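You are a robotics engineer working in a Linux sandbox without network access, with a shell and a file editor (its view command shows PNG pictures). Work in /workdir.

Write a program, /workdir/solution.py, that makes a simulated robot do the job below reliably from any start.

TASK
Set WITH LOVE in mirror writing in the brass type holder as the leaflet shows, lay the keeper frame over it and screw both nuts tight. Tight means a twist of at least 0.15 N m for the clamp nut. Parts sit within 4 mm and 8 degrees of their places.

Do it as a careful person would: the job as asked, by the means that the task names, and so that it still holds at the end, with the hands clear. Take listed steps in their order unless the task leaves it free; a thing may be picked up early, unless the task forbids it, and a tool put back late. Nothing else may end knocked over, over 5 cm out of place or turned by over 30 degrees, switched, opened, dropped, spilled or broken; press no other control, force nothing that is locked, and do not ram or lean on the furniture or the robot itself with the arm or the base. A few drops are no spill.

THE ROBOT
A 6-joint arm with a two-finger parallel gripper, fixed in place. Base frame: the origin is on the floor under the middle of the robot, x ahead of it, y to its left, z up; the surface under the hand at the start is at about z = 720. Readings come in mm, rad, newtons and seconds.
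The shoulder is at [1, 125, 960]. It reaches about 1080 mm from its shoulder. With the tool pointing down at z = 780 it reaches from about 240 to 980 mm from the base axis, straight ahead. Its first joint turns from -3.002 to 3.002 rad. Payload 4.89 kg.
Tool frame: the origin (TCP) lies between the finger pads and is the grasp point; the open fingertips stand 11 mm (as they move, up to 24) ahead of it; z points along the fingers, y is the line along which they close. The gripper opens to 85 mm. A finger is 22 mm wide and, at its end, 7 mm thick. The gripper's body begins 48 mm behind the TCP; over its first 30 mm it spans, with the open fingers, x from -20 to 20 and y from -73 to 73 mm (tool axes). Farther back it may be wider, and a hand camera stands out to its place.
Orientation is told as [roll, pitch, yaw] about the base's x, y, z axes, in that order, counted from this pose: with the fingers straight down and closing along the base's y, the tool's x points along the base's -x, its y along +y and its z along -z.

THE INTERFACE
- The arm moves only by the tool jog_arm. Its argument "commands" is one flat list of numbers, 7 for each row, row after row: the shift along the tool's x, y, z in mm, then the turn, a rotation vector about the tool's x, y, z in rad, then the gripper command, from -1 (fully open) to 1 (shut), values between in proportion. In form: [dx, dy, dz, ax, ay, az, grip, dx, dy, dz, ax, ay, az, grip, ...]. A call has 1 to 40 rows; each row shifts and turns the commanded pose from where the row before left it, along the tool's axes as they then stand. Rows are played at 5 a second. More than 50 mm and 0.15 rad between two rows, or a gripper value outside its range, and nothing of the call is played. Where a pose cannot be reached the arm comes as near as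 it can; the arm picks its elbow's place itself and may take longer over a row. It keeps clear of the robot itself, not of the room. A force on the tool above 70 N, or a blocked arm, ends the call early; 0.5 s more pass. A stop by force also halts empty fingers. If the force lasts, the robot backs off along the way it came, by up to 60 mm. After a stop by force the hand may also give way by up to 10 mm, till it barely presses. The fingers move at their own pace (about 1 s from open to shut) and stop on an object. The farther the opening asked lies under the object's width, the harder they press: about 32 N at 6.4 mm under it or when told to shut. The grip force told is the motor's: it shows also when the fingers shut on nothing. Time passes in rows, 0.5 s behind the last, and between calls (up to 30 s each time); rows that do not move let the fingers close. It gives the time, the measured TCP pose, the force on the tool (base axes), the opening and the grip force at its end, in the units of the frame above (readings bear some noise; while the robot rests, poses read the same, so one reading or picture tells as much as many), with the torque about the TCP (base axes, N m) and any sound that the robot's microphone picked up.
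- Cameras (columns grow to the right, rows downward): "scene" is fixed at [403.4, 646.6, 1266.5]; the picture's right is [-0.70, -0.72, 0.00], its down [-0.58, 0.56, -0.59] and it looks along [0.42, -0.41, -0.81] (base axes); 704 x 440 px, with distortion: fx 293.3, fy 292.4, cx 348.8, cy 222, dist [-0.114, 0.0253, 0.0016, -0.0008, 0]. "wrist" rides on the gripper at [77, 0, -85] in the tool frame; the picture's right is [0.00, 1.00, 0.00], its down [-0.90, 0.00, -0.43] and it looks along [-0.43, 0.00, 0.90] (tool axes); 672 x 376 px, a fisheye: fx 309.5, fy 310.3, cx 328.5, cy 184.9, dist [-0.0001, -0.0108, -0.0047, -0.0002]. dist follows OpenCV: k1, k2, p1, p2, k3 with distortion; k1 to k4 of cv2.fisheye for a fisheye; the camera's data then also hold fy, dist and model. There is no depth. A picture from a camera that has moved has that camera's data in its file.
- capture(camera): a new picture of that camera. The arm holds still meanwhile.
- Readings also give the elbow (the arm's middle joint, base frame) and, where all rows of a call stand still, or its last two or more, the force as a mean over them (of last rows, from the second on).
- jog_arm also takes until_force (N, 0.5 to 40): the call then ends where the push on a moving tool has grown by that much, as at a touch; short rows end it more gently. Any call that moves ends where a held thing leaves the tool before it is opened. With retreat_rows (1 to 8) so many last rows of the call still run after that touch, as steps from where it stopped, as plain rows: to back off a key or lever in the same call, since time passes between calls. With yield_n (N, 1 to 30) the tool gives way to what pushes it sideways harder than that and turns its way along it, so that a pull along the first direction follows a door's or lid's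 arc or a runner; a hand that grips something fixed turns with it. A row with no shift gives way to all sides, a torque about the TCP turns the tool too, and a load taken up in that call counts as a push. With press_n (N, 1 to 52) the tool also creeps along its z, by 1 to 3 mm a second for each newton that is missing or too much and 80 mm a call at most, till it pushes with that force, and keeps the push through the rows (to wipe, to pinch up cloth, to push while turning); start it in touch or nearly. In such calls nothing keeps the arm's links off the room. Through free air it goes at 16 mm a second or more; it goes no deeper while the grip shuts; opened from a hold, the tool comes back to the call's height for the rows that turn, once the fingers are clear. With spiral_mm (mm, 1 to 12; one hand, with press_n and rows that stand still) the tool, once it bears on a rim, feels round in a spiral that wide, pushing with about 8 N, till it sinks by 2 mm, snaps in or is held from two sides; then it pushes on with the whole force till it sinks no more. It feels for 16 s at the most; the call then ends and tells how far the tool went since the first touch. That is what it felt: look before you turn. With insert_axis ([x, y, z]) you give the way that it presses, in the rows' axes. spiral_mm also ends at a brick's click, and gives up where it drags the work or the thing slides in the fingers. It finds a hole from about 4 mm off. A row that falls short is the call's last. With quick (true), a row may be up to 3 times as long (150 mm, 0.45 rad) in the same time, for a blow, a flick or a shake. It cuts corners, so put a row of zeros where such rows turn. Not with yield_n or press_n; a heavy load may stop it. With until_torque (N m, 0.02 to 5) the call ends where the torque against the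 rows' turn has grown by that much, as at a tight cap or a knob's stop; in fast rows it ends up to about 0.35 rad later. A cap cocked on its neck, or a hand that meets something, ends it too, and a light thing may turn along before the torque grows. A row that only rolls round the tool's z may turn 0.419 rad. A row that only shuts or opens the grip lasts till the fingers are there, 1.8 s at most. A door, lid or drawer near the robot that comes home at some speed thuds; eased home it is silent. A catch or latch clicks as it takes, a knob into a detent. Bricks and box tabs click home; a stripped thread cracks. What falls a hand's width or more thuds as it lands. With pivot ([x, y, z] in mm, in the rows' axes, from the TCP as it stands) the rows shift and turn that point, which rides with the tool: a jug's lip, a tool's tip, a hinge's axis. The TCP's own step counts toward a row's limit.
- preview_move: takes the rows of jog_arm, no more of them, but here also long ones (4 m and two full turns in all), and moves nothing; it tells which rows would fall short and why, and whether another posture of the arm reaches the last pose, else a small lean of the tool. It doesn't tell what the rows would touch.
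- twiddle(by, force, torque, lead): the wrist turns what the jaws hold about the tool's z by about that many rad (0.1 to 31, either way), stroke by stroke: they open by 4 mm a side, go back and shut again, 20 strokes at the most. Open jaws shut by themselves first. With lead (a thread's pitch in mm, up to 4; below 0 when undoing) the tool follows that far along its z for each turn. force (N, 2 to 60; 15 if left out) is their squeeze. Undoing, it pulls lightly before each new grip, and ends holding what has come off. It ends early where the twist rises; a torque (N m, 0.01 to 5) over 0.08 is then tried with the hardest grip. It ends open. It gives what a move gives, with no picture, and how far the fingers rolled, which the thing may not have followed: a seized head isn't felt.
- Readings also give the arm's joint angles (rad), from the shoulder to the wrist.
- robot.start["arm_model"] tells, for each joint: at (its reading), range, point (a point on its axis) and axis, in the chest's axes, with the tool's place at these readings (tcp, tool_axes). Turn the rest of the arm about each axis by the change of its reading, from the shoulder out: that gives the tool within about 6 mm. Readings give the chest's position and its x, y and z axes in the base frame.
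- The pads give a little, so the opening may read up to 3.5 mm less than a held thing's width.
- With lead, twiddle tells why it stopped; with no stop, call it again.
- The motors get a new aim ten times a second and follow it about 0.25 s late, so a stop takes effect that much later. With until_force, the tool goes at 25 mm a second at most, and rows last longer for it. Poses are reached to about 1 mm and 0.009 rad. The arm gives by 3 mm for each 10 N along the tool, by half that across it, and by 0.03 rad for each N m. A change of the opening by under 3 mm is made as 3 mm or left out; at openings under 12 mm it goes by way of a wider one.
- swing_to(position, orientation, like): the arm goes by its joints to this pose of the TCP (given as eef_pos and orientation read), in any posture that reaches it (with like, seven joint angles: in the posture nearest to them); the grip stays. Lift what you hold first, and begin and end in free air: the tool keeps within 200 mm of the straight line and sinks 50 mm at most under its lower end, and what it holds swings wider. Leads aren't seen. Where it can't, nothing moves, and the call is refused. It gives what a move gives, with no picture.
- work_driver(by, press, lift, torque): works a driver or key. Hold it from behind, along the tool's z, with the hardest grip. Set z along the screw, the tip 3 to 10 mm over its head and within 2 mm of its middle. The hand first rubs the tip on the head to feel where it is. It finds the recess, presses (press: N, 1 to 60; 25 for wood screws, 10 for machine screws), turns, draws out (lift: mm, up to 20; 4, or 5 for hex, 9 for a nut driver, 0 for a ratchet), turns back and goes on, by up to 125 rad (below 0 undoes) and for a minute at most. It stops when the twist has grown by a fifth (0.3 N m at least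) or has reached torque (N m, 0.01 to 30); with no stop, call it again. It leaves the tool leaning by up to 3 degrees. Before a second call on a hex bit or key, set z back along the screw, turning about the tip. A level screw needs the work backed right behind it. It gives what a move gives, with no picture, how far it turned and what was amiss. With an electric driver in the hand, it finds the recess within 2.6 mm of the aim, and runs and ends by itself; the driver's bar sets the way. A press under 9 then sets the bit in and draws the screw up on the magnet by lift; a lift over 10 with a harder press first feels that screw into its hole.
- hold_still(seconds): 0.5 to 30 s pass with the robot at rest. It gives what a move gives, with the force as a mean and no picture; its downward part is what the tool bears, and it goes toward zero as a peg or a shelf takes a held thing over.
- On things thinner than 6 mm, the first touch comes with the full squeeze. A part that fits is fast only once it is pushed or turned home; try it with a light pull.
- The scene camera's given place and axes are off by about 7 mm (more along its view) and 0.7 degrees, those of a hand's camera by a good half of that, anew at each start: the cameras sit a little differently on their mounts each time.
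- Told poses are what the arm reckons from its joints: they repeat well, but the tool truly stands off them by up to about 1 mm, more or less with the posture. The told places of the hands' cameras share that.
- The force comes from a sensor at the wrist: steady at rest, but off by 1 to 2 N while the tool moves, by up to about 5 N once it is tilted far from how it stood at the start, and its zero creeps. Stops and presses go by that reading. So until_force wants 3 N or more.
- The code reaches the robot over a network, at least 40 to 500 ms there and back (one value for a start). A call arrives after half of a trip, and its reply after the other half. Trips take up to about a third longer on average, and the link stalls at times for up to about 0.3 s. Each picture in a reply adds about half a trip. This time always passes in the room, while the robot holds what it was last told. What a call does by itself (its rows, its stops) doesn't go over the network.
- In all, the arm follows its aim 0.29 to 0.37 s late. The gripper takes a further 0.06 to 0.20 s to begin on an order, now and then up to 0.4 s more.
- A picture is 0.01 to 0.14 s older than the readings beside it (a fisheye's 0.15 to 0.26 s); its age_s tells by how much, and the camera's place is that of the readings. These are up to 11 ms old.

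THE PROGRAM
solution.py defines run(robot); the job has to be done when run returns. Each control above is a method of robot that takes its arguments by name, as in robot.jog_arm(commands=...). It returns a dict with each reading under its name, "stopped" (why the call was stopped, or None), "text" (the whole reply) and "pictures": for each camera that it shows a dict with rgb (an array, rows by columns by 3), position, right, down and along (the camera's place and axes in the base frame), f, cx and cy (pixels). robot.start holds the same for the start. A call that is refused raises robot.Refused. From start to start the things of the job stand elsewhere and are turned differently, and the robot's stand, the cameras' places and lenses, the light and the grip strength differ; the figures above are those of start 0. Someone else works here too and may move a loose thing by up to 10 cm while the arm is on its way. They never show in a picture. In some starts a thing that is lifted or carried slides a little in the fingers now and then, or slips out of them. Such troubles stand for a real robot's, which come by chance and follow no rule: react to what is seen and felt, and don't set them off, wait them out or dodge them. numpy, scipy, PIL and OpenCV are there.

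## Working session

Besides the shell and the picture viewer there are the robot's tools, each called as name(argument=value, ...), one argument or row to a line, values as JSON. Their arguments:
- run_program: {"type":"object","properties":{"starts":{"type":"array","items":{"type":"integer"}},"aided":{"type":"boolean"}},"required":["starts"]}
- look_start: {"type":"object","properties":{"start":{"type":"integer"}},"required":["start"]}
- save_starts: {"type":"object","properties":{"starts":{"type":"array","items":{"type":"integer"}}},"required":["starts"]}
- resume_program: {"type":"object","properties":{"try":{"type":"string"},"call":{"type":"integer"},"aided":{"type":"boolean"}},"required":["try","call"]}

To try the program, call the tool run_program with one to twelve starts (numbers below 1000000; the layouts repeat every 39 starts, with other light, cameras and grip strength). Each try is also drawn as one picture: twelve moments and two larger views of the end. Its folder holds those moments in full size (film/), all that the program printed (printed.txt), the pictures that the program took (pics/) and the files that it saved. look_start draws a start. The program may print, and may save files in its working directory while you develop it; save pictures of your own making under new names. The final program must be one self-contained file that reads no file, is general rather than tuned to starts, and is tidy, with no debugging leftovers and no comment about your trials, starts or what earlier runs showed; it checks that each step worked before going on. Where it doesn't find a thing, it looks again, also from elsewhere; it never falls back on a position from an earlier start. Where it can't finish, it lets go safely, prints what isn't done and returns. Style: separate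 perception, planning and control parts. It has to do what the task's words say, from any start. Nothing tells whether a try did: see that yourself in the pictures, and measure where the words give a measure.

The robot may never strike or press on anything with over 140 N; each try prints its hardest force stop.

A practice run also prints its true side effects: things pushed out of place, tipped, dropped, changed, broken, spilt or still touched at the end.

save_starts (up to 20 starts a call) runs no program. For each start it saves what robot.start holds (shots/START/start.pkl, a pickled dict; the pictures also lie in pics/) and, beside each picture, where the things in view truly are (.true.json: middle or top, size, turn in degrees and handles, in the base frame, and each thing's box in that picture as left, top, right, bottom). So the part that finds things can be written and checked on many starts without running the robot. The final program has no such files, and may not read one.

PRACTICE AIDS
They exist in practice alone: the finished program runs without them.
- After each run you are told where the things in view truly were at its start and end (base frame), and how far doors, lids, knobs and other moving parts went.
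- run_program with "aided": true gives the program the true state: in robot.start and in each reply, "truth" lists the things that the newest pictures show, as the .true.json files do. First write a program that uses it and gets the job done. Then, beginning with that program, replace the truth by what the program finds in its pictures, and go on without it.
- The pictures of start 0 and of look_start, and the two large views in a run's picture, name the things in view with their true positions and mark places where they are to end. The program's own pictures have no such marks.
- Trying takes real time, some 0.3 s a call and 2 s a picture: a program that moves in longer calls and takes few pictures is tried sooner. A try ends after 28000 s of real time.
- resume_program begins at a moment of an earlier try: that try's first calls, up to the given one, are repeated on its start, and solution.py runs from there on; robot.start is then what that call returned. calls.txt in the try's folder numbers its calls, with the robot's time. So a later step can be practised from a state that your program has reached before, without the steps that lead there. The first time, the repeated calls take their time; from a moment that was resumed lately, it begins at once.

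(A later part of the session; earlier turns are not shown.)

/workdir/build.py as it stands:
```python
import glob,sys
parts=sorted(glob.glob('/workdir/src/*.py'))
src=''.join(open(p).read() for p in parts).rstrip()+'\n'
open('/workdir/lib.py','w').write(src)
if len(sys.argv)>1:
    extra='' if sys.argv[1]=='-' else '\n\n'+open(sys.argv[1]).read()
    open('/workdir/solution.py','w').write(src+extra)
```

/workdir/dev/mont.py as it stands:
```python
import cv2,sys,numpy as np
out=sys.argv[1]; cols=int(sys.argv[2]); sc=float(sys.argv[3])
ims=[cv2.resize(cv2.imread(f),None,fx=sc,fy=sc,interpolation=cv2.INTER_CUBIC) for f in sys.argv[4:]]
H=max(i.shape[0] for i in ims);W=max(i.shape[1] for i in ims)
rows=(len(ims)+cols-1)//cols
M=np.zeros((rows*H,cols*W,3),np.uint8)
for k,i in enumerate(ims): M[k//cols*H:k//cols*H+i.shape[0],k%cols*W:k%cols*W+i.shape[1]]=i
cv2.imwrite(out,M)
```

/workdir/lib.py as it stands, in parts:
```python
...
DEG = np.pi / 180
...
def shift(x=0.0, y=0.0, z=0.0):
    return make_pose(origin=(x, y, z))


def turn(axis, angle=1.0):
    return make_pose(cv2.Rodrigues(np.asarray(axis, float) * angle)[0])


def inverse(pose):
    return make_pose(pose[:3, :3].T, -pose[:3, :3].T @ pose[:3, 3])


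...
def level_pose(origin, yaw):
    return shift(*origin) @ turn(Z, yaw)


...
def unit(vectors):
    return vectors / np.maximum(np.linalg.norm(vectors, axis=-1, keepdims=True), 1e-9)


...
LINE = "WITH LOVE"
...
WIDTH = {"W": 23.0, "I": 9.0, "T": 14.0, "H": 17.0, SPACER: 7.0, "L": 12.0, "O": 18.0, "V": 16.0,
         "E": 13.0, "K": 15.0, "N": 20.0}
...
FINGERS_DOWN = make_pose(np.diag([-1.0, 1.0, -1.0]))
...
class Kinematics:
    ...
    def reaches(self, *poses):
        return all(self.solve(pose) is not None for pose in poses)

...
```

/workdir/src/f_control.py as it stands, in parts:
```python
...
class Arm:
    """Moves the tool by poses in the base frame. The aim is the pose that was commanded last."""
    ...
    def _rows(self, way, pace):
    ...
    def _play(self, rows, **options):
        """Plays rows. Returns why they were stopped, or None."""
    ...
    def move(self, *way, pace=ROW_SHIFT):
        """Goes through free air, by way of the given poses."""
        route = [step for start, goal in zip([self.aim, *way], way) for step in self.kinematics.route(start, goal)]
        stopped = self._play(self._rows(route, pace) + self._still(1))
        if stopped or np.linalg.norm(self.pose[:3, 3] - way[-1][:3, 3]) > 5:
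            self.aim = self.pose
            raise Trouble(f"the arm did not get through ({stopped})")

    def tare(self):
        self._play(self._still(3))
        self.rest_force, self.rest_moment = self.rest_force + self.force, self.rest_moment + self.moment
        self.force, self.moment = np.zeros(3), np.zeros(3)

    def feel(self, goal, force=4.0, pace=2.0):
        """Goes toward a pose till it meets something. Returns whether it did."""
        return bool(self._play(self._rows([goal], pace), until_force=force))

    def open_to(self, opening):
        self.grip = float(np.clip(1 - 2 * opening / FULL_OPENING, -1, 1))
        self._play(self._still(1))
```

run_program(
  starts=[0],
)

```text
start 0: the program ran to its end; ended at 58 s after 44 calls; force stops 0; side effects: ft w is still touched; picture: runs/012_start0/film.png
truly, at the start (base frame, mm): letter w slug middle [460.0, 489.0, 741.0], turned 92.0 degrees; letter i slug middle [612.0, 326.0, 741.0], turned 168.0 degrees; letter t slug middle [494.0, 383.0, 731.0], turned -32.0 degrees; letter h slug middle [327.0, 554.0, 728.0], turned -128.0 degrees; spacer slug middle [760.0, 322.0, 738.0], turned 11.0 degrees; letter l slug middle [573.0, 478.0, 741.0], turned -174.0 degrees; letter o slug middle [385.0, 540.0, 741.0], turned 53.0 degrees; letter v slug middle [533.0, 348.0, 731.0], turned 166.0 degrees; letter e slug middle [435.0, 521.0, 741.0], turned -46.0 degrees; keeper frame middle [675.0, 605.0, 742.0], turned -45.0 degrees; clamp nut middle [513.0, 711.0, 749.0], turned -45.0 degrees; clamp nut middle [781.0, 442.0, 749.0], turned -45.0 degrees; type holder middle [598.0, 527.0, 745.0], turned -45.0 degrees; type kit board middle [605.0, 534.0, 733.0], turned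 -45.0 degrees; letter n slug middle [484.0, 626.0, 741.0], turned -45.0 degrees; letter k slug middle [403.0, 615.0, 741.0], turned -45.0 degrees
truly, at the end (base frame, mm): letter w slug middle [614.0, 516.0, 764.0], turned -45.0 degrees; letter i slug middle [612.0, 326.0, 741.0], turned 169.0 degrees; letter t slug middle [494.0, 383.0, 731.0], turned -32.0 degrees; letter h slug middle [327.0, 554.0, 728.0], turned -128.0 degrees; letter l slug middle [573.0, 478.0, 741.0], turned -174.0 degrees; letter o slug middle [385.0, 540.0, 741.0], turned 54.0 degrees; letter v slug middle [533.0, 348.0, 731.0], turned 166.0 degrees; letter e slug middle [435.0, 521.0, 741.0], turned -46.0 degrees; keeper frame middle [675.0, 605.0, 742.0], turned -45.0 degrees; clamp nut middle [513.0, 711.0, 749.0], turned -45.0 degrees; clamp nut middle [781.0, 442.0, 749.0], turned -45.0 degrees; type holder middle [597.0, 527.0, 745.0], turned -45.0 degrees; type kit board middle [605.0, 534.0, 733.0], turned -45.0 degrees; letter n slug middle [484.0, 626.0, 741.0], turned -45.0 degrees; letter k slug middle [403.0, 615.0, 741.0], turned -45.0 degrees; foil type leaflet middle [798.0, 722.0, 853.0], turned -45.0 degrees
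 as was asked; the commanded pose now lies on the row's line, as far along as the tool got 32.3
   still [19.66 -0.75 30.2 ] [   -3.14    -0.01 -3135.18] aim [19.66 -0.75 30.2 ] F [0.13 0.18 0.1 ] M [-0.02 -0.02  0.  ] 19.9 31.8 None 33.6
over 0.0 [20.65 -0.62 34.6 ] [   3.14   -0.   3139.  ] aim [20.    0.01 35.2 ] F [ 0.26 -0.18  0.54] M [0.05 0.02 0.02] 19.9 31.7 None 36.1
   felt [20.72 -0.26 25.7 ] [   3.14   -0.   3139.  ] aim [20.72 -0.26 25.7 ] F [-0.09  0.32  1.54] M [-0.02 -0.02  0.03] 19.9 31.9 stopped in row 6: the force on the tool changed by as much as was asked; the commanded pose now lies on the row's line, as far along as the tool got 38.3
   still [20.72 -0.26 25.7 ] [   3.14   -0.   3139.  ] aim [20.72 -0.26 25.7 ] F [0.02 0.37 1.38] M [-0.06 -0.01  0.03] 19.9 31.7 None 39.7
over 1.2 [19.59  0.73 35.  ] [   3.14   -0.   3139.  ] aim [20.    1.18 35.2 ] F [ 0.12  0.11 -0.46] M [0.01 0.01 0.01] 19.9 32.1 None 42.2
   felt [19.8   1.65 31.6 ] [   3.14   -0.   3139.  ] aim [19.8   1.65 31.6 ] F [0.12 0.53 0.84] M [-0.01 -0.02  0.02] 19.9 32.5 stopped in row 4: the force on the tool changed by as much as was asked; the commanded pose now lies on the row's line, as far along as the tool got 43.7
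   still [19.8   1.65 31.5 ] [   3.14   -0.   3139.  ] aim [19.8   1.65 31.6 ] F [0.01 0.36 0.86] M [ 0.02 -0.02  0.02] 19.9 31.8 None 45.1
over 2.3 [20.58  1.29 35.  ] [   10.98    -3.1  -3135.17] aim [20.    2.35 35.2 ] F [ 0.05 -0.25  0.14] M [ 0.06 -0.03  0.02] 19.9 31.3 None 47.6
   felt [20.72  2.   31.5 ] [   10.97     0.04 -3135.17] aim [20.72  2.   31.5 ] F [0.4  0.25 1.34] M [0.02 0.02 0.02] 19.9 31.5 stopped in row 5: the force on the tool changed by as much as was asked; the commanded pose now lies on the row's line, as far along as the tool got 49.2
   still [20.65  1.93 31.5 ] [   10.97     0.04 -3135.17] aim [20.72  2.   31.5 ] F [0.2  0.34 1.24] M [-0.02  0.01  0.02] 19.9 31.6 None 50.6
over 3.5 [19.24  3.49 34.9 ] [   3.14    3.13 3139.  ] aim [20.    3.52 35.2 ] F [0.33 0.18 0.24] M [0.01 0.02 0.01] 19.9 31.6 None 53.1
   felt [19.24  3.63 31.6 ] [   3.14   -0.   3139.  ] aim [19.24  3.63 31.6 ] F [0.26 0.53 1.04] M [-0.01 -0.01  0.03] 19.9 31.5 stopped in row 5: the force on the tool changed by as much as was asked; the commanded pose now lies on the row's line, as far along as the tool got 54.8
   still [19.17  3.56 31.6 ] [   3.14   -0.   3139.  ] aim [19.24  3.63 31.6 ] F [0.11 0.51 1.26] M [ 0.01 -0.04  0.03] 19.9 31.9 None 56.1
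```

```bash
cd /workdir && sed 's/stopped in row \([0-9]*\):.*tool got/STOP\1/' runs/012_start0/printed.txt | grep -E '^(over|   felt|   still|up)' ; ls runs/012_start0/pics; python3 dev/mont.py v.png 3 1 runs/012_start0/pics/*wrist.png
```

```text
up [ -70.44 -124.28   67.7 ] [  -1.72    3.99 -755.99] aim [ -70.37 -124.07   68.  ] F [ 0.28  0.28 -0.9 ] M [-0.04  0.04 -0.03] 19.9 31.9 None 9.6
over -3.5 [20.  -3.8 35.6] [   3.14   -0.   3139.  ] aim [20.  -3.5 35.2] F [0.05 0.18 0.14] M [-0.01 -0.04  0.01] 19.9 31.8 None 19.4
   felt [20.  -3.8 31.6] [   0.    0. 3139.] aim [20.  -3.8 31.6] F [0.4  0.39 1.24] M [-0.03  0.01  0.01] 19.9 31.4 STOP5 21.2
   still [20.  -3.8 31.6] [   0.    0. 3139.] aim [20.  -3.8 31.6] F [0.12 0.39 1.25] M [ 0.01 -0.02  0.02] 19.9 31.5 None 22.6
over -2.3 [19.79 -2.59 34.8 ] [   3.14   -0.   3139.  ] aim [20.   -2.33 35.2 ] F [0.12 0.25 0.84] M [-0.01 -0.03  0.02] 19.9 32.4 None 25.1
   felt [20.01 -2.24 31.5 ] [   0.    0. 3139.] aim [20.01 -2.24 31.5 ] F [0.05 0.6  1.34] M [-0.06 -0.04  0.04] 19.9 31.9 STOP5 26.7
   still [20.01 -2.24 31.5 ] [   0.      3.14 3139.  ] aim [20.01 -2.24 31.5 ] F [-0.1   0.3   1.35] M [-0.03 -0.03  0.05] 19.9 32.2 None 28.0
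over -1.2 [19.8  -1.46 34.8 ] [   -3.14    -0.01 -3135.18] aim [20.   -1.16 35.2 ] F [ 0.54 -0.04  0.14] M [0.04 0.04 0.01] 19.9 32.3 None 30.6
   felt [19.66 -0.75 30.2 ] [   -3.13    -3.15 -3135.18] aim [19.66 -0.75 30.2 ] F [0.4  0.25 0.04] M [-0.01  0.03 -0.01] 19.9 31.2 STOP5 32.3
   still [19.66 -0.75 30.2 ] [   -3.14    -0.01 -3135.18] aim [19.66 -0.75 30.2 ] F [0.13 0.18 0.1 ] M [-0.02 -0.02  0.  ] 19.9 31.8 None 33.6
over 0.0 [20.65 -0.62 34.6 ] [   3.14   -0.   3139.  ] aim [20.    0.01 35.2 ] F [ 0.26 -0.18  0.54] M [0.05 0.02 0.02] 19.9 31.7 None 36.1
   felt [20.72 -0.26 25.7 ] [   3.14   -0.   3139.  ] aim [20.72 -0.26 25.7 ] F [-0.09  0.32  1.54] M [-0.02 -0.02  0.03] 19.9 31.9 STOP6 38.3
   still [20.72 -0.26 25.7 ] [   3.14   -0.   3139.  ] aim [20.72 -0.26 25.7 ] F [0.02 0.37 1.38] M [-0.06 -0.01  0.03] 19.9 31.7 None 39.7
over 1.2 [19.59  0.73 35.  ] [   3.14   -0.   3139.  ] aim [20.    1.18 35.2 ] F [ 0.12  0.11 -0.46] M [0.01 0.01 0.01] 19.9 32.1 None 42.2
   felt [19.8   1.65 31.6 ] [   3.14   -0.   3139.  ] aim [19.8   1.65 31.6 ] F [0.12 0.53 0.84] M [-0.01 -0.02  0.02] 19.9 32.5 STOP4 43.7
   still [19.8   1.65 31.5 ] [   3.14   -0.   3139.  ] aim [19.8   1.65 31.6 ] F [0.01 0.36 0.86] M [ 0.02 -0.02  0.02] 19.9 31.8 None 45.1
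over 2.3 [20.58  1.29 35.  ] [   10.98    -3.1  -3135.17] aim [20.    2.35 35.2 ] F [ 0.05 -0.25  0.14] M [ 0.06 -0.03  0.02] 19.9 31.3 None 47.6
   felt [20.72  2.   31.5 ] [   10.97     0.04 -3135.17] aim [20.72  2.   31.5 ] F [0.4  0.25 1.34] M [0.02 0.02 0.02] 19.9 31.5 STOP5 49.2
   still [20.65  1.93 31.5 ] [   10.97     0.04 -3135.17] aim [20.72  2.   31.5 ] F [0.2  0.34 1.24] M [-0.02  0.01  0.02] 19.9 31.6 None 50.6
over 3.5 [19.24  3.49 34.9 ] [   3.14    3.13 3139.  ] aim [20.    3.52 35.2 ] F [0.33 0.18 0.24] M [0.01 0.02 0.01] 19.9 31.6 None 53.1
   felt [19.24  3.63 31.6 ] [   3.14   -0.   3139.  ] aim [19.24  3.63 31.6 ] F [0.26 0.53 1.04] M [-0.01 -0.01  0.03] 19.9 31.5 STOP5 54.8
   still [19.17  3.56 31.6 ] [   3.14   -0.   3139.  ] aim [19.24  3.63 31.6 ] F [0.11 0.51 1.26] M [ 0.01 -0.04  0.03] 19.9 31.9 None 56.1
000_scene.json
000_scene.png
000_wrist.json
000_wrist.png
007_wrist.json
007_wrist.png
011_wrist.json
011_wrist.png
016_wrist.json
016_wrist.png
022_wrist.json
022_wrist.png
028_wrist.json
028_wrist.png
034_wrist.json
034_wrist.png
040_wrist.json
040_wrist.png
046_wrist.json
046_wrist.png
052_wrist.json
052_wrist.png
```

View /workdir/v.png

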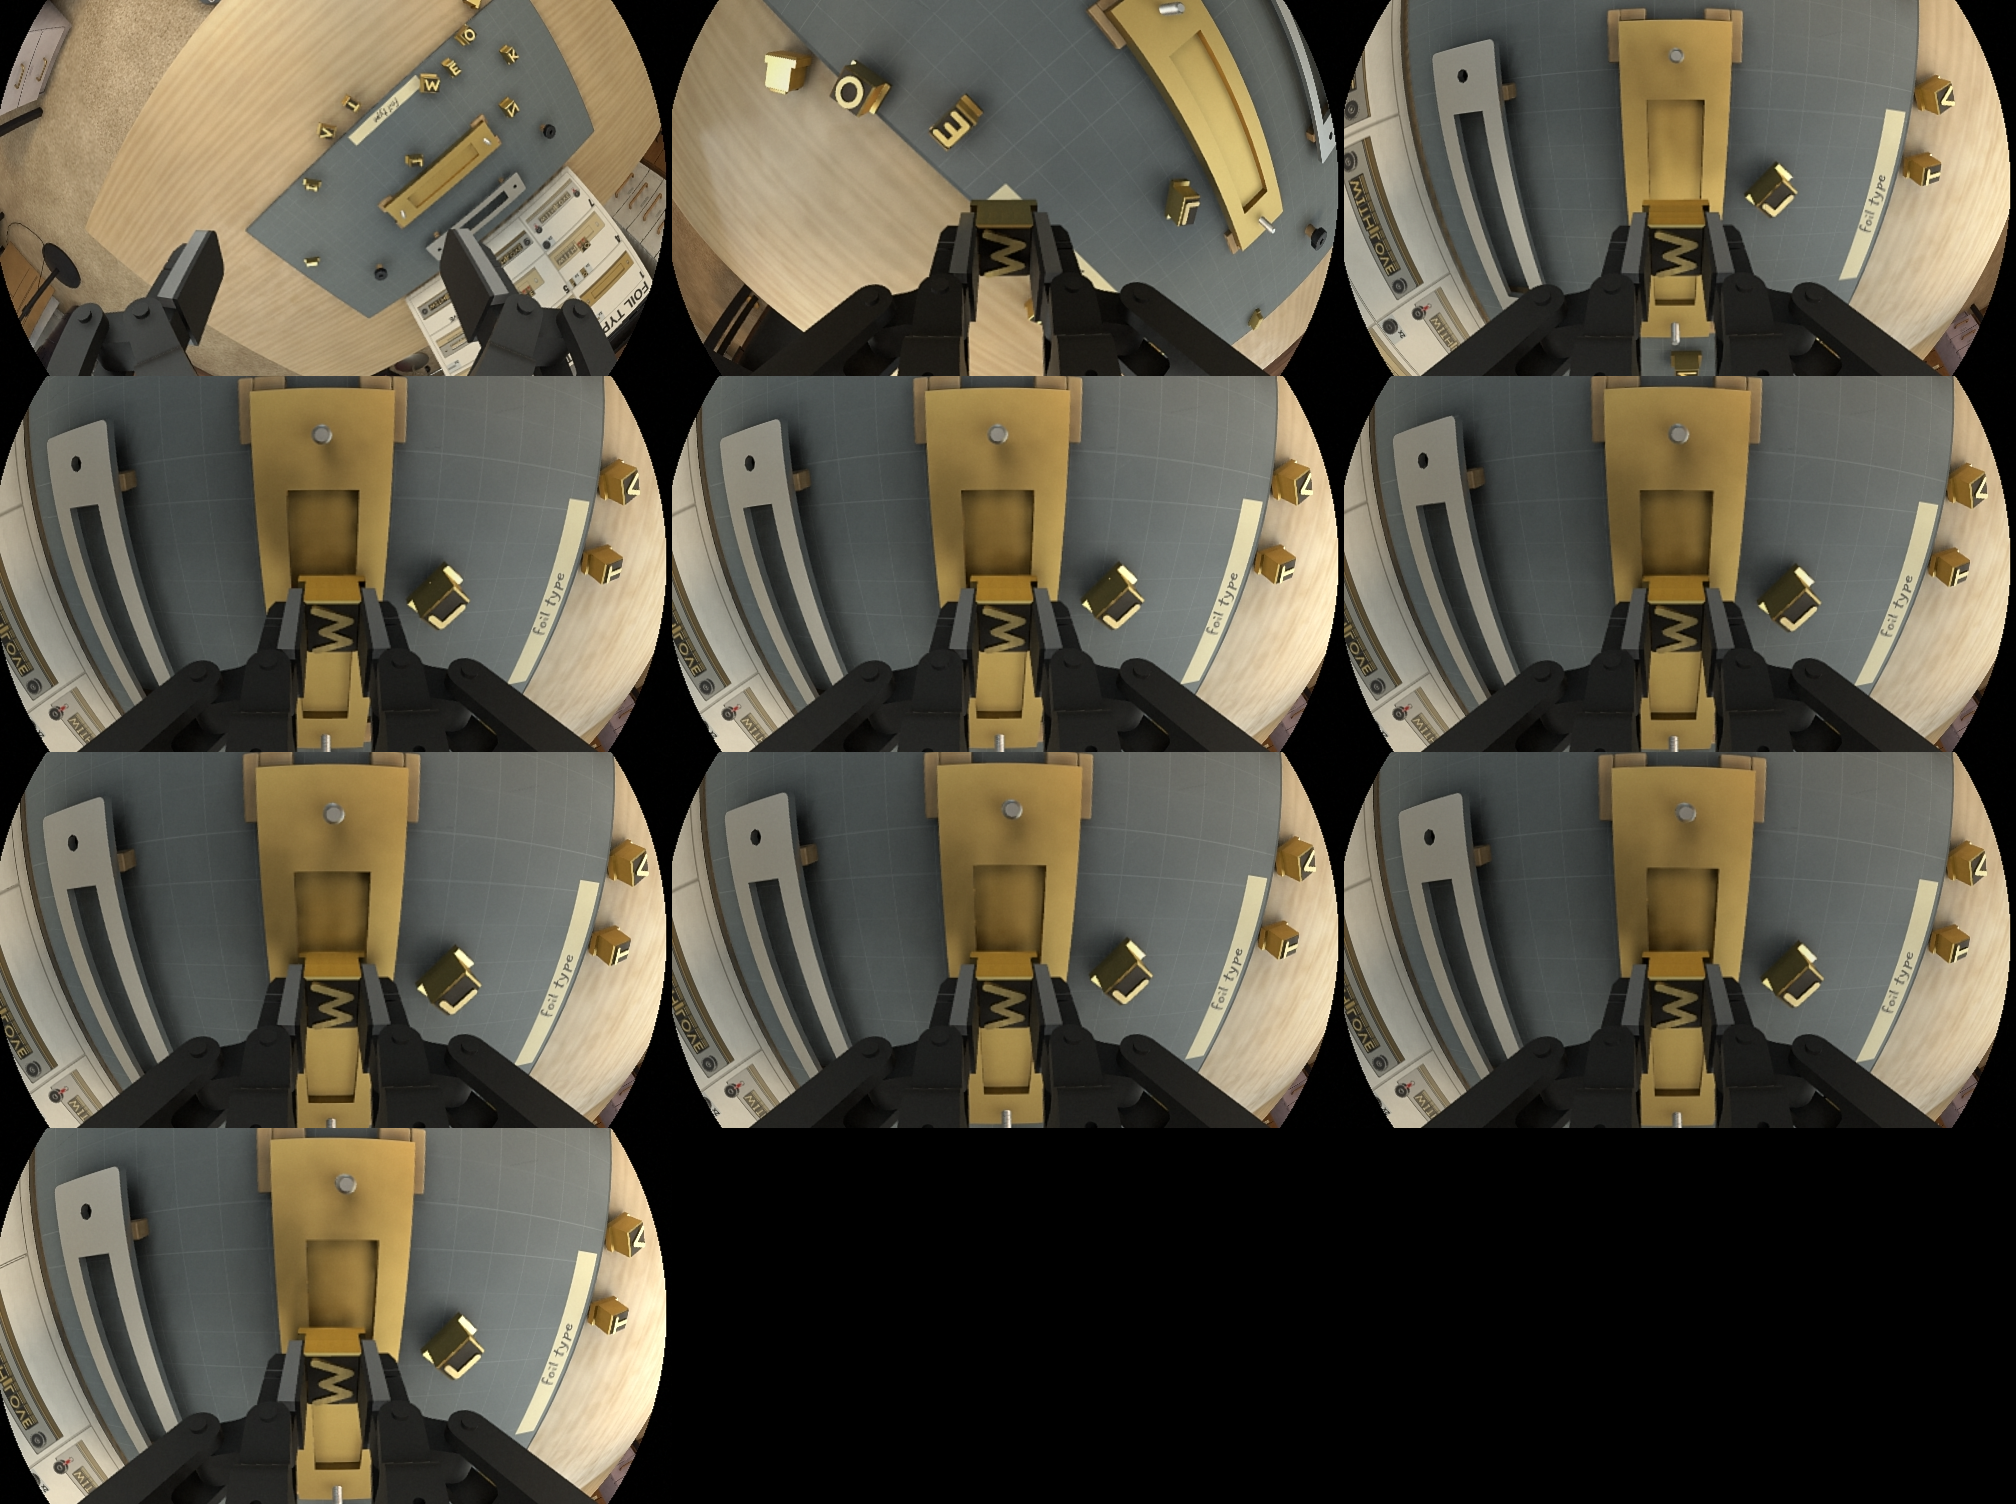

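```bash
cd /workdir && python3 tab.py $(seq 0 38) | paste - - | sed 's/board //' | cut -c1-260
```

```text
S 0 [604. 534.] -45.0 kz [740.0, 745.0]	 w(-70,-134,137) i(152,-141,-147) t(28,-184,13 z0) h(-210,-182,-83 T90 z0) _(260,-40,56) l(17,-61,-129) o(-159,-151,98) v(81,-182,-149 z0) e(-110,-129,-1)
S 1 [569. 428.] -45.0 kz [740.0, 745.0]	 w(6,-124,-9) i(212,-40,-138) t(-33,-98,147) h(98,-79,124) _(271,-150,-46) l(-192,-153,-117) o(-223,-31,-53) v(230,-139,-166) e(17,-175,174 z0)
S 2 [534. 534.] -45.0 kz [740.0, 745.0]	 w(-46,-102,117) i(-41,-146,161) t(177,-94,-177) h(6,-142,-136) _(257,-38,102) l(-246,-88,-102) o(-181,-139,74) v(313,-82,6 z0) e(7,-77,26)
S 3 [604. 463.] -45.0 kz [740.0, 745.0]	 w(67,-107,69) i(-79,-148,-57) t(0,-100,-96) h(-232,-84,2) _(202,-182,97 z0) l(-234,-177,25 z0) o(-273,-122,-62) v(284,-18,-146) e(-36,-130,160)
S 4 [710. 498.] -45.0 kz [740.0, 745.0]	 w(200,-40,108) i(12,-183,-87 z0) t(101,-175,-170 z0) h(9,-64,99) _(118,-98,-13) l(-149,-143,160) o(-236,-55,-27) v(249,-135,83) e(-74,-105,19)
S 5 [746. 534.] -45.0 kz [740.0, 745.0]	 w(28,-92,-167) i(127,-189,9 T102 z-4) t(72,-92,-52) h(-291,-21,-24) _(205,-95,-44) l(-72,-158,141) o(-156,-146,29) v(132,-32,-87) e(-47,-81,155)
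S 6 [710. 428.] -45.0 kz [740.0, 745.0]	 w(211,-172,-143 T24 z-1) i(33,-131,82) t(-166,-136,-138) h(-318,-54,-105 z0) _(271,-20,150) l(-199,-32,67) o(-55,-63,-105) v(203,-126,-160) e(318,-78,156 z0)
S 7 [675. 463.] -45.0 kz [740.0, 745.0]	 w(-1,-78,154) i(168,-157,-93) t(-161,-158,-135) h(27,-134,-123) _(240,-141,-134) l(-159,-90,105) o(-289,-20,45) v(-40,-182,36 T90 z0) e(-72,-182,23 z0)
S 8 [746. 463.] -45.0 kz [740.0, 745.0]	 w(42,-92,25) i(283,-115,-11) t(-186,-129,-170) h(-165,-64,72) _(-62,-155,-139) l(-217,-29,-19) o(-149,-131,175) v(111,-128,74) e(19,-146,3)
S 9 [498. 498.] -45.0 kz [740.0, 745.0]	 w(87,-106,71) i(38,-144,12) t(81,-149,-103) h(-121,-187,118 T90 z0) _(278,-81,-80) l(-200,-172,102 z0) o(12,-88,-152) v(220,-178,130 z0) e(-6,-177,62 z0)
S 10 [640. 498.] -45.0 kz [740.0, 745.0]	 w(3,-136,-134) i(276,-111,172) t(-138,-150,91) h(-79,-158,-51) _(-71,-67,140) l(-233,-140,-68) o(-283,-83,-179) v(-84,-111,68) e(155,-187,84 T90 z0)
S 11 [534. 534.] -45.0 kz [740.0, 745.0]	 w(-113,-105,-63) i(312,-69,36 z0) t(-35,-171,-96 z0) h(-183,-148,12) _(310,-29,151 z0) l(2,-97,118) o(-60,-105,5) v(145,-137,141) e(82,-150,113)
S 12 [640. 428.] -45.0 kz [740.0, 745.0]	 w(94,-62,101) i(-23,-180,91 T90 z0) t(106,-145,-17) h(-79,-83,-3) _(159,-85,-66) l(-157,-136,135) o(-277,-142,-52) v(24,-155,-94) e(238,-124,107)
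S 13 [710. 498.] -45.0 kz [740.0, 745.0]	 w(115,-146,99) i(45,-182,100 z0) t(106,-90,-129) h(-316,-25,93 z0) _(224,-123,20) l(-166,-172,168 T32 z-1) o(-8,-99,126) v(313,-145,-64 T27 z-1) e(219,-175,-77 z0)
S 14 [675. 392.] -45.0 kz [740.0, 745.0]	 w(14,-107,-12) i(292,-73,-64) t(127,-171,-86 z0) h(-46,-83,164) _(0,-64,38) l(-198,-187,-84 T90 z0) o(-24,-181,135 z0) v(186,-79,97) e(207,-139,-49)
S 15 [675. 534.] -45.0 kz [740.0, 745.0]	 w(214,-101,-53) i(-79,-136,-44) t(-246,-20,-136) h(-124,-184,-142 z0) _(160,-182,104 z0) l(-7,-78,-66) o(-313,-30,-23 z0) v(140,-135,-133) e(261,-23,149)
S 16 [710. 428.] -45.0 kz [740.0, 745.0]	 w(16,-68,134) i(-65,-105,178) t(142,-136,141) h(-319,-62,33 z0) _(270,-55,-19) l(-15,-155,168) o(-241,-38,-61) v(62,-154,-90) e(61,-76,19)
S 17 [604. 392.] -45.0 kz [740.0, 745.0]	 w(242,-98,-87) i(2,-85,96) t(149,-49,81) h(-210,-185,83 T90 z0) _(287,-53,127) l(-240,-127,94) o(-132,-179,139 z0) v(65,-153,-141) e(192,-105,-63)
S 18 [604. 463.] -45.0 kz [740.0, 745.0]	 w(-12,-180,48 T90 z0) i(103,-94,-57) t(-22,-96,-68) h(115,-143,-36) _(184,-139,-113) l(-79,-94,11) o(-321,-81,-100 T102 z-4) v(288,-144,-173) e(288,-66,-153)
S 19 [533. 463.] -45.0 kz [740.0, 745.0]	 w(312,-66,45 T25 z-1) i(100,-79,-118) t(-94,-178,-155 z0) h(-53,-109,164) _(33,-141,145) l(-32,-66,-122) o(-228,-146,-109) v(184,-110,35) e(12,-181,-139 z0)
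S 20 [604. 463.] -45.0 kz [740.0, 745.0]	 w(270,-58,54) i(243,-124,123) t(81,-114,-5) h(-65,-78,67) _(-16,-177,-164 z0) l(-42,-137,172) o(-258,-109,36) v(21,-158,153) e(210,-25,150)
S 21 [569. 569.] -45.0 kz [740.0, 745.0]	 w(241,-173,150 T23 z-1) i(-114,-133,42) t(-249,-80,-12) h(-329,-122,83 T102 z-4) _(142,-137,-53) l(-72,-86,96) o(-6,-141,152) v(96,-72,50) e(51,-129,74)
S 22 [569. 428.] -45.0 kz [740.0, 745.0]	 w(296,-43,30) i(140,-54,-92) t(21,-135,-78) h(27,-97,-69) _(84,-64,91) l(-144,-67,-17) o(-156,-140,16) v(-81,-104,-167) e(192,-119,130)
S 23 [604. 463.] -45.0 kz [740.0, 745.0]	 w(-17,-122,132) i(-21,-69,-170) t(-241,-182,-91 T90 z0) h(-106,-175,20 T28 z0) _(219,-64,131) l(13,-175,155 z0) o(-324,-135,75 T102 z-4) v(126,-139,-56) e(86,-88,48)
S 24 [639. 499.] -45.0 kz [740.0, 745.0]	 w(-88,-101,-93) i(313,-129,4 T90 z0) t(-45,-180,77 z0) h(74,-119,-85) _(92,-78,20) l(-11,-58,-102) o(-283,-94,171) v(311,-89,-7 z0) e(154,-36,118)
S 25 [639. 569.] -45.0 kz [740.0, 745.0]	 w(36,-83,-132) i(63,-147,-41) t(0,-134,127) h(-159,-119,-173) _(154,-84,145) l(-139,-60,-38) o(-288,-89,-51) v(194,-64,-99) e(90,-93,116)
S 26 [534. 463.] -45.0 kz [740.0, 745.0]	 w(157,-50,10) i(-72,-144,98) t(-320,-35,-6 T90 z0) h(119,-93,90) _(190,-131,-143) l(-253,-83,160) o(-318,-94,178 z0) v(239,-49,-10) e(-15,-178,-94 T90 z0)
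S 27 [710. 498.] -45.0 kz [740.0, 745.0]	 w(-56,-154,61) i(-49,-79,-77) t(-176,-134,115) h(-289,-126,-179) l(62,-141,35) o(-93,-86,135) v(135,-59,81) e(-4,-90,7)
S 28 [533. 463.] -45.0 kz [740.0, 745.0]	 w(216,-30,109) i(84,-151,-155) t(-96,-174,-173 T28 z0) h(-295,-109,118) _(156,-129,111) l(-309,-20,-177 z0) o(-54,-176,-42 z0) v(275,-49,-25) e(129,-60,-76)
S 29 [746. 534.] -45.0 kz [740.0, 745.0]	 w(-22,-153,-71) i(85,-152,-49) t(130,-139,23) h(-265,-61,-57) _(13,-70,151) l(-260,-129,-31) o(-77,-148,46) v(-32,-58,95) e(-173,-181,-97 z0)
S 30 [604. 463.] -45.0 kz [740.0, 745.0]	 w(219,-56,20) i(60,-151,36) t(28,-71,-117) h(-177,-179,-88 z0) _(-39,-86,2) l(-318,-141,-149 z0) o(6,-136,-78) v(150,-100,167) e(259,-125,-151)
S 31 [569. 569.] -45.0 kz [740.0, 745.0]	 w(-97,-188,80 T90 z0) i(44,-66,-135) t(-239,-147,-135) h(-140,-89,-31) _(118,-61,26) l(-250,-20,0) o(-317,-70,-7 T90 z0) v(-55,-115,36) e(84,-114,2)
S 32 [604. 463.] -45.0 kz [740.0, 745.0]	 w(188,-180,76 z0) i(127,-174,-174 z0) t(-18,-184,-101 z0) h(-317,-47,-98 z0) _(67,-177,-54 T90 z0) l(-58,-78,-83) o(-140,-187,79 T90 z0) v(323,-91,34 T90 z0) e(-53,-140,127)
S 33 [604. 392.] -45.0 kz [740.0, 745.0]	 w(-108,-67,-141) i(118,-172,-89 T90 z0) t(-229,-139,-50) h(-153,-60,-147) _(80,-175,42 z0) l(-48,-90,9) o(-282,-71,66) v(51,-77,-137) e(331,-115,70 T102 z-4)
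S 34 [675. 463.] -45.0 kz [740.0, 745.0]	 w(328,-119,-171 T90 z0) i(170,-167,-105 z0) t(-297,-46,-143) h(-76,-72,170) _(60,-140,-175) l(-29,-81,24) o(-157,-176,-108 T90 z0) v(109,-182,116 z0) e(-44,-134,35)
S 35 [569. 569.] -45.0 kz [740.0, 745.0]	 w(129,-126,-37) i(-16,-152,-68) t(-222,-181,-94 T90 z0) h(-69,-175,-28 T29 z0) _(85,-80,2) l(41,-110,-77) o(-200,-25,-82) v(-65,-84,82) e(280,-78,-129)
S 36 [639. 499.] -45.0 kz [740.0, 745.0]	 w(252,-141,-99) i(46,-184,-174 z0) t(-111,-129,-108) h(26,-83,-87) _(168,-134,43) l(82,-59,107) o(-240,-100,27) v(-29,-180,-97 z0) e(-89,-173,71 z0)
S 37 [675. 534.] -45.0 kz [740.0, 745.0]	 w(253,-184,109 T90 z0) i(65,-143,17) t(-261,-89,-130) h(-17,-177,-124 z0) _(156,-42,-151) l(-180,-177,-139 T90 z0) o(-318,-22,-136 z0) v(-102,-73,41) e(275,-91,-15)
S 38 [639. 428.] -45.0 kz [740.0, 745.0]	 w(299,-127,-177) i(259,-115,-43) t(-292,-85,-153) h(-97,-95,138) l(-225,-42,-9) o(-252,-136,-124) v(83,-143,8) e(-9,-97,-13)
```

```bash
cd /workdir && python3 - <<'EOF'
p='/workdir/src/f_control.py'
s=open(p).read()
s=s.replace('''        return bool(self._play(self._rows([goal], pace), until_force=force))
''','''        start, way = self.aim, unit(goal[:3, 3] - self.aim[:3, 3])
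        met = bool(self._play(self._rows([goal], pace), until_force=force))
        if met:
            self.aim = shift(*way * (way @ (self.pose[:3, 3] - start[:3, 3]))) @ start
        return met
''')
open(p,'w').write(s)
EOF
cat > dev/t_all.py <<'EOF'
def things(r):
    t=r['truth']; return t['things'] if isinstance(t,dict) else t
def run(robot):
    np.set_printoptions(precision=2,suppress=True,linewidth=200)
    a=Arm(robot)
    T={}
    def cap():
        r=robot.capture(camera='wrist')
        for t in things(r): T[t['name']]=t
    for t in things(robot.start): T[t['name']]=t
    nuts=[t for t in things(robot.start) if t['name']=='clamp nut']
    H=level_pose(T['type holder']['centre'][:2]+[743.2],-45*DEG)
    def show(tag):
        q=inverse(H)@a.pose
        print(tag,q[:3,3],'aim',(inverse(H)@a.aim)[:3,3],'F',a.force@H[:3,:3],'M',a.moment@H[:3,:3],a.opening,a.squeeze,(a.reply['stopped'] or '')[:18],a.reply['t'])
    end=65.5
    for k in LINE:
        n='spacer slug' if k==' ' else 'letter %s slug'%k.lower()
        for _ in range(2):
            t=T[n]; S=level_pose(t['centre'][:2]+[t['foot_top_z'][0]],t['yaw']*DEG)
            G=shift(WIDTH[k]/2-11.5,0,8+24.2)@turn(Z,np.pi)@FINGERS_DOWN
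            if not a.kinematics.reaches(S@G): G=G@turn(Z,np.pi)
            a.move(shift(z=60)@S@G); cap()
        a.open_to(32)
        a.move(S@G,pace=15)
        a.open_to(0); show(k+' shut')
        a.move(shift(z=60)@S@G)
        x=end-WIDTH[k]/2-(2.5 if k!='E' else 1)
        a.move(H@shift(x,0,30)@G)
        a.tare()
        for y in (0,1.2,-1.2,2.4,-2.4):
            a.move(H@shift(x,y,3)@G,pace=10)
            a.feel(H@shift(x,y,-9)@G,force=7); show('   felt')
            if (inverse(H)@a.pose@inverse(G))[2,3]<-4: break
        a.move(shift(z=1.2)@a.aim)
        a.feel(shift(*H[:3,0]*6)@a.aim,force=4,pace=1); show('   slid')
        end=(inverse(H)@a.pose@inverse(G))[0,3]-WIDTH[k]/2; print('   end',end)
        a.open_to(27); show('   open')
        a.move(shift(z=45)@a.aim,pace=15); cap()
    t=T['keeper frame']; K=level_pose(t['centre'][:2]+[740],t['yaw']*DEG)
    G=shift(0,0,0.8+22.2)@turn(Z,np.pi)@FINGERS_DOWN
    a.open_to(58); a.move(shift(z=50)@K@G); cap(); a.move(K@G,pace=10); a.open_to(0); show('keeper shut')
    a.move(shift(z=50)@K@G); a.move(H@shift(0,0,25)@G); a.tare(); cap()
    for x,y in ((0,0),(0,1.2),(0,-1.2),(1.2,0),(-1.2,0),(1.2,1.2),(-1.2,1.2),(1.2,-1.2),(-1.2,-1.2)):
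        a.move(H@shift(x,y,21)@G,pace=10)
        a.feel(H@shift(x,y,-4)@G,force=6); show('   felt'); cap()
        if (inverse(H)@a.pose@inverse(G))[2,3]<3: break
    a.open_to(54); a.move(shift(z=50)@a.aim,pace=15); cap()
    import pickle; pickle.dump(nuts,open('nuts.pkl','wb'))
EOF
python3 build.py dev/t_all.py
```

```text
(no output)
```

run_program(
  starts=[1],
  aided=true,
)

```text
start 1: the program ran to its end; ended at 313 s after 208 calls; force stops 0; side effects: none; picture: runs/013_start1/film.png
truly, at the start (base frame, mm): letter w slug middle [486.0, 336.0, 741.0], turned -54.0 degrees; letter i slug middle [691.0, 249.0, 741.0], turned 177.0 degrees; letter t slug middle [476.0, 382.0, 741.0], turned 102.0 degrees; letter h slug middle [583.0, 302.0, 741.0], turned 79.0 degrees; spacer slug middle [655.0, 130.0, 738.0], turned -91.0 degrees; letter l slug middle [325.0, 456.0, 741.0], turned -162.0 degrees; letter o slug middle [389.0, 564.0, 741.0], turned -98.0 degrees; letter v slug middle [634.0, 167.0, 741.0], turned 149.0 degrees; letter e slug middle [458.0, 292.0, 731.0], turned 129.0 degrees; keeper frame middle [640.0, 499.0, 742.0], turned -45.0 degrees; clamp nut middle [477.0, 605.0, 749.0], turned -45.0 degrees; clamp nut middle [746.0, 336.0, 749.0], turned -45.0 degrees; letter k slug middle [367.0, 509.0, 741.0], turned -45.0 degrees; letter n slug middle [449.0, 520.0, 741.0], turned -45.0 degrees; type holder middle [562.0, 421.0, 745.0], turned -45.0 degrees; type kit board middle [569.0, 428.0, 733.0], turned -45.0 degrees
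truly, at the end (base frame, mm): letter w slug middle [601.0, 383.0, 749.0], turned -45.0 degrees; letter i slug middle [589.0, 393.0, 752.0], turned -45.0 degrees; letter t slug middle [582.0, 402.0, 749.0], turned -45.0 degrees; letter h slug middle [571.0, 413.0, 749.0], turned -45.0 degrees; spacer slug middle [562.0, 422.0, 746.0], turned -45.0 degrees; letter l slug middle [555.0, 429.0, 749.0], turned -45.0 degrees; letter o slug middle [545.0, 439.0, 749.0], turned -45.0 degrees; letter v slug middle [533.0, 451.0, 749.0], turned -45.0 degrees; letter e slug middle [522.0, 461.0, 752.0], turned -45.0 degrees; keeper frame middle [561.0, 421.0, 763.0], turned -45.0 degrees; clamp nut middle [477.0, 605.0, 749.0], turned -45.0 degrees; clamp nut middle [746.0, 336.0, 749.0], turned -45.0 degrees; type holder middle [563.0, 421.0, 745.0], turned -45.0 degrees; type kit board middle [569.0, 428.0, 733.0], turned -45.0 degrees; letter n slug middle [449.0, 520.0, 741.0], turned -45.0 degrees; letter k slug middle [368.0, 509.0, 741.0], turned -45.0 degrees
w 7:  228.3
   end -50.03159611294081
   open [-45.47   0.49  27.2 ] aim [-45.47   0.    27.5 ] F [-0.91  0.23  0.26] M [-0.03 -0.04  0.01] 27.2 0.1  229.5
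E shut [  22.34 -164.19   11.  ] aim [  22.65 -165.28    9.  ] F [-1.34  0.88  2.65] M [0.06 0.02 0.03] 20.0 25.1  242.8
   felt [-62.37   0.57  29.1 ] aim [-62.53  -0.    29.1 ] F [-0.02  0.42  1.42] M [-0.09  0.05  0.01] 20.0 24.3 stopped in row 6:  254.7
   felt [-62.58   1.2   33.6 ] aim [-62.53   1.2   33.6 ] F [-0.3   0.42  0.02] M [-0.07 -0.01 -0.02] 20.0 24.9 stopped in row 4:  257.3
   felt [-62.15   0.21  29.1 ] aim [-62.53  -1.2   29.1 ] F [-0.23  0.49  1.62] M [-0.05  0.01  0.01] 20.0 25.8 stopped in row 6:  260.3
   felt [-62.3    3.04  34.7 ] aim [-62.53   2.4   34.7 ] F [-0.23  0.21  0.82] M [-0.06 -0.03 -0.02] 20.0 24.3 stopped in row 4:  262.9
   felt [-62.08  -1.41  34.6 ] aim [-62.53  -2.4   34.6 ] F [-0.37  0.06  0.92] M [-0.05  0.01 -0.01] 20.0 24.4 stopped in row 4:  265.3
   slid [-60.74  -1.63  35.7 ] aim [-60.74  -2.4   35.8 ] F [-1.29  0.98  0.52] M [-0.13  0.04  0.01] 20.0 24.9 stopped in row 5:  268.2
   end -62.30465562569284
   open [-60.74  -1.63  35.7 ] aim [-60.74  -2.4   35.8 ] F [-0.74  0.62  0.83] M [-0.1  -0.01 -0.01] 27.2 0.0  269.4
keeper shut [ -0.07 110.52  20.7 ] aim [  0.   110.31  19.8 ] F [-0.04  0.1   2.9 ] M [-0.18  0.02 -0.01] 43.5 24.6  278.3
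   felt [ 0.21  0.64 39.3 ] aim [ 0.   0.  39.3] F [-0.36  0.26  0.05] M [-0.04 -0.09 -0.01] 43.5 24.9 stopped in row 6:  285.7
   felt [ 0.21  1.77 41.2 ] aim [-0.   1.2 41.2] F [ 0.13 -0.23  0.35] M [ 0.04 -0.02 -0.02] 43.5 24.4 stopped in row 5:  288.6
   felt [ 0.57 -0.28 40.7 ] aim [ 0.  -1.2 40.7] F [0.35 0.26 0.45] M [-0.04  0.   -0.01] 43.5 24.7 stopped in row 5:  291.6
   felt [ 1.27  0.85 36.8 ] aim [ 1.2 -0.  36.8] F [-0.08 -0.16  1.95] M [0.   0.03 0.  ] 43.5 24.6 stopped in row 7:  295.0
   felt [-1.41  0.42 41.2 ] aim [-1.2  0.  41.2] F [-0.15  0.19  0.05] M [-0.03 -0.06 -0.01] 43.5 24.2 stopped in row 4:  297.9
   felt [ 0.71  1.56 36.6 ] aim [ 1.2  1.2 36.6] F [0.21 0.12 0.25] M [-0.   -0.01  0.  ] 43.5 24.8 stopped in row 6:  301.1
   felt [-1.13  1.98 41.3 ] aim [-1.2  1.2 41.3] F [0.42 0.33 0.05] M [-0.04  0.03 -0.02] 43.5 24.6 stopped in row 4:  304.0
   felt [ 1.41 -0.14 41.4 ] aim [ 1.2 -1.2 41.4] F [0.13 0.19 0.05] M [-0.01 -0.01 -0.02] 43.5 25.1 stopped in row 5:  306.9
   felt [-1.34 -0.64 41.1 ] aim [-1.2 -1.2 41.1] F [0.21 0.26 0.55] M [-0.02 -0.04  0.  ] 43.5 24.2 stopped in row 4:  309.7
```

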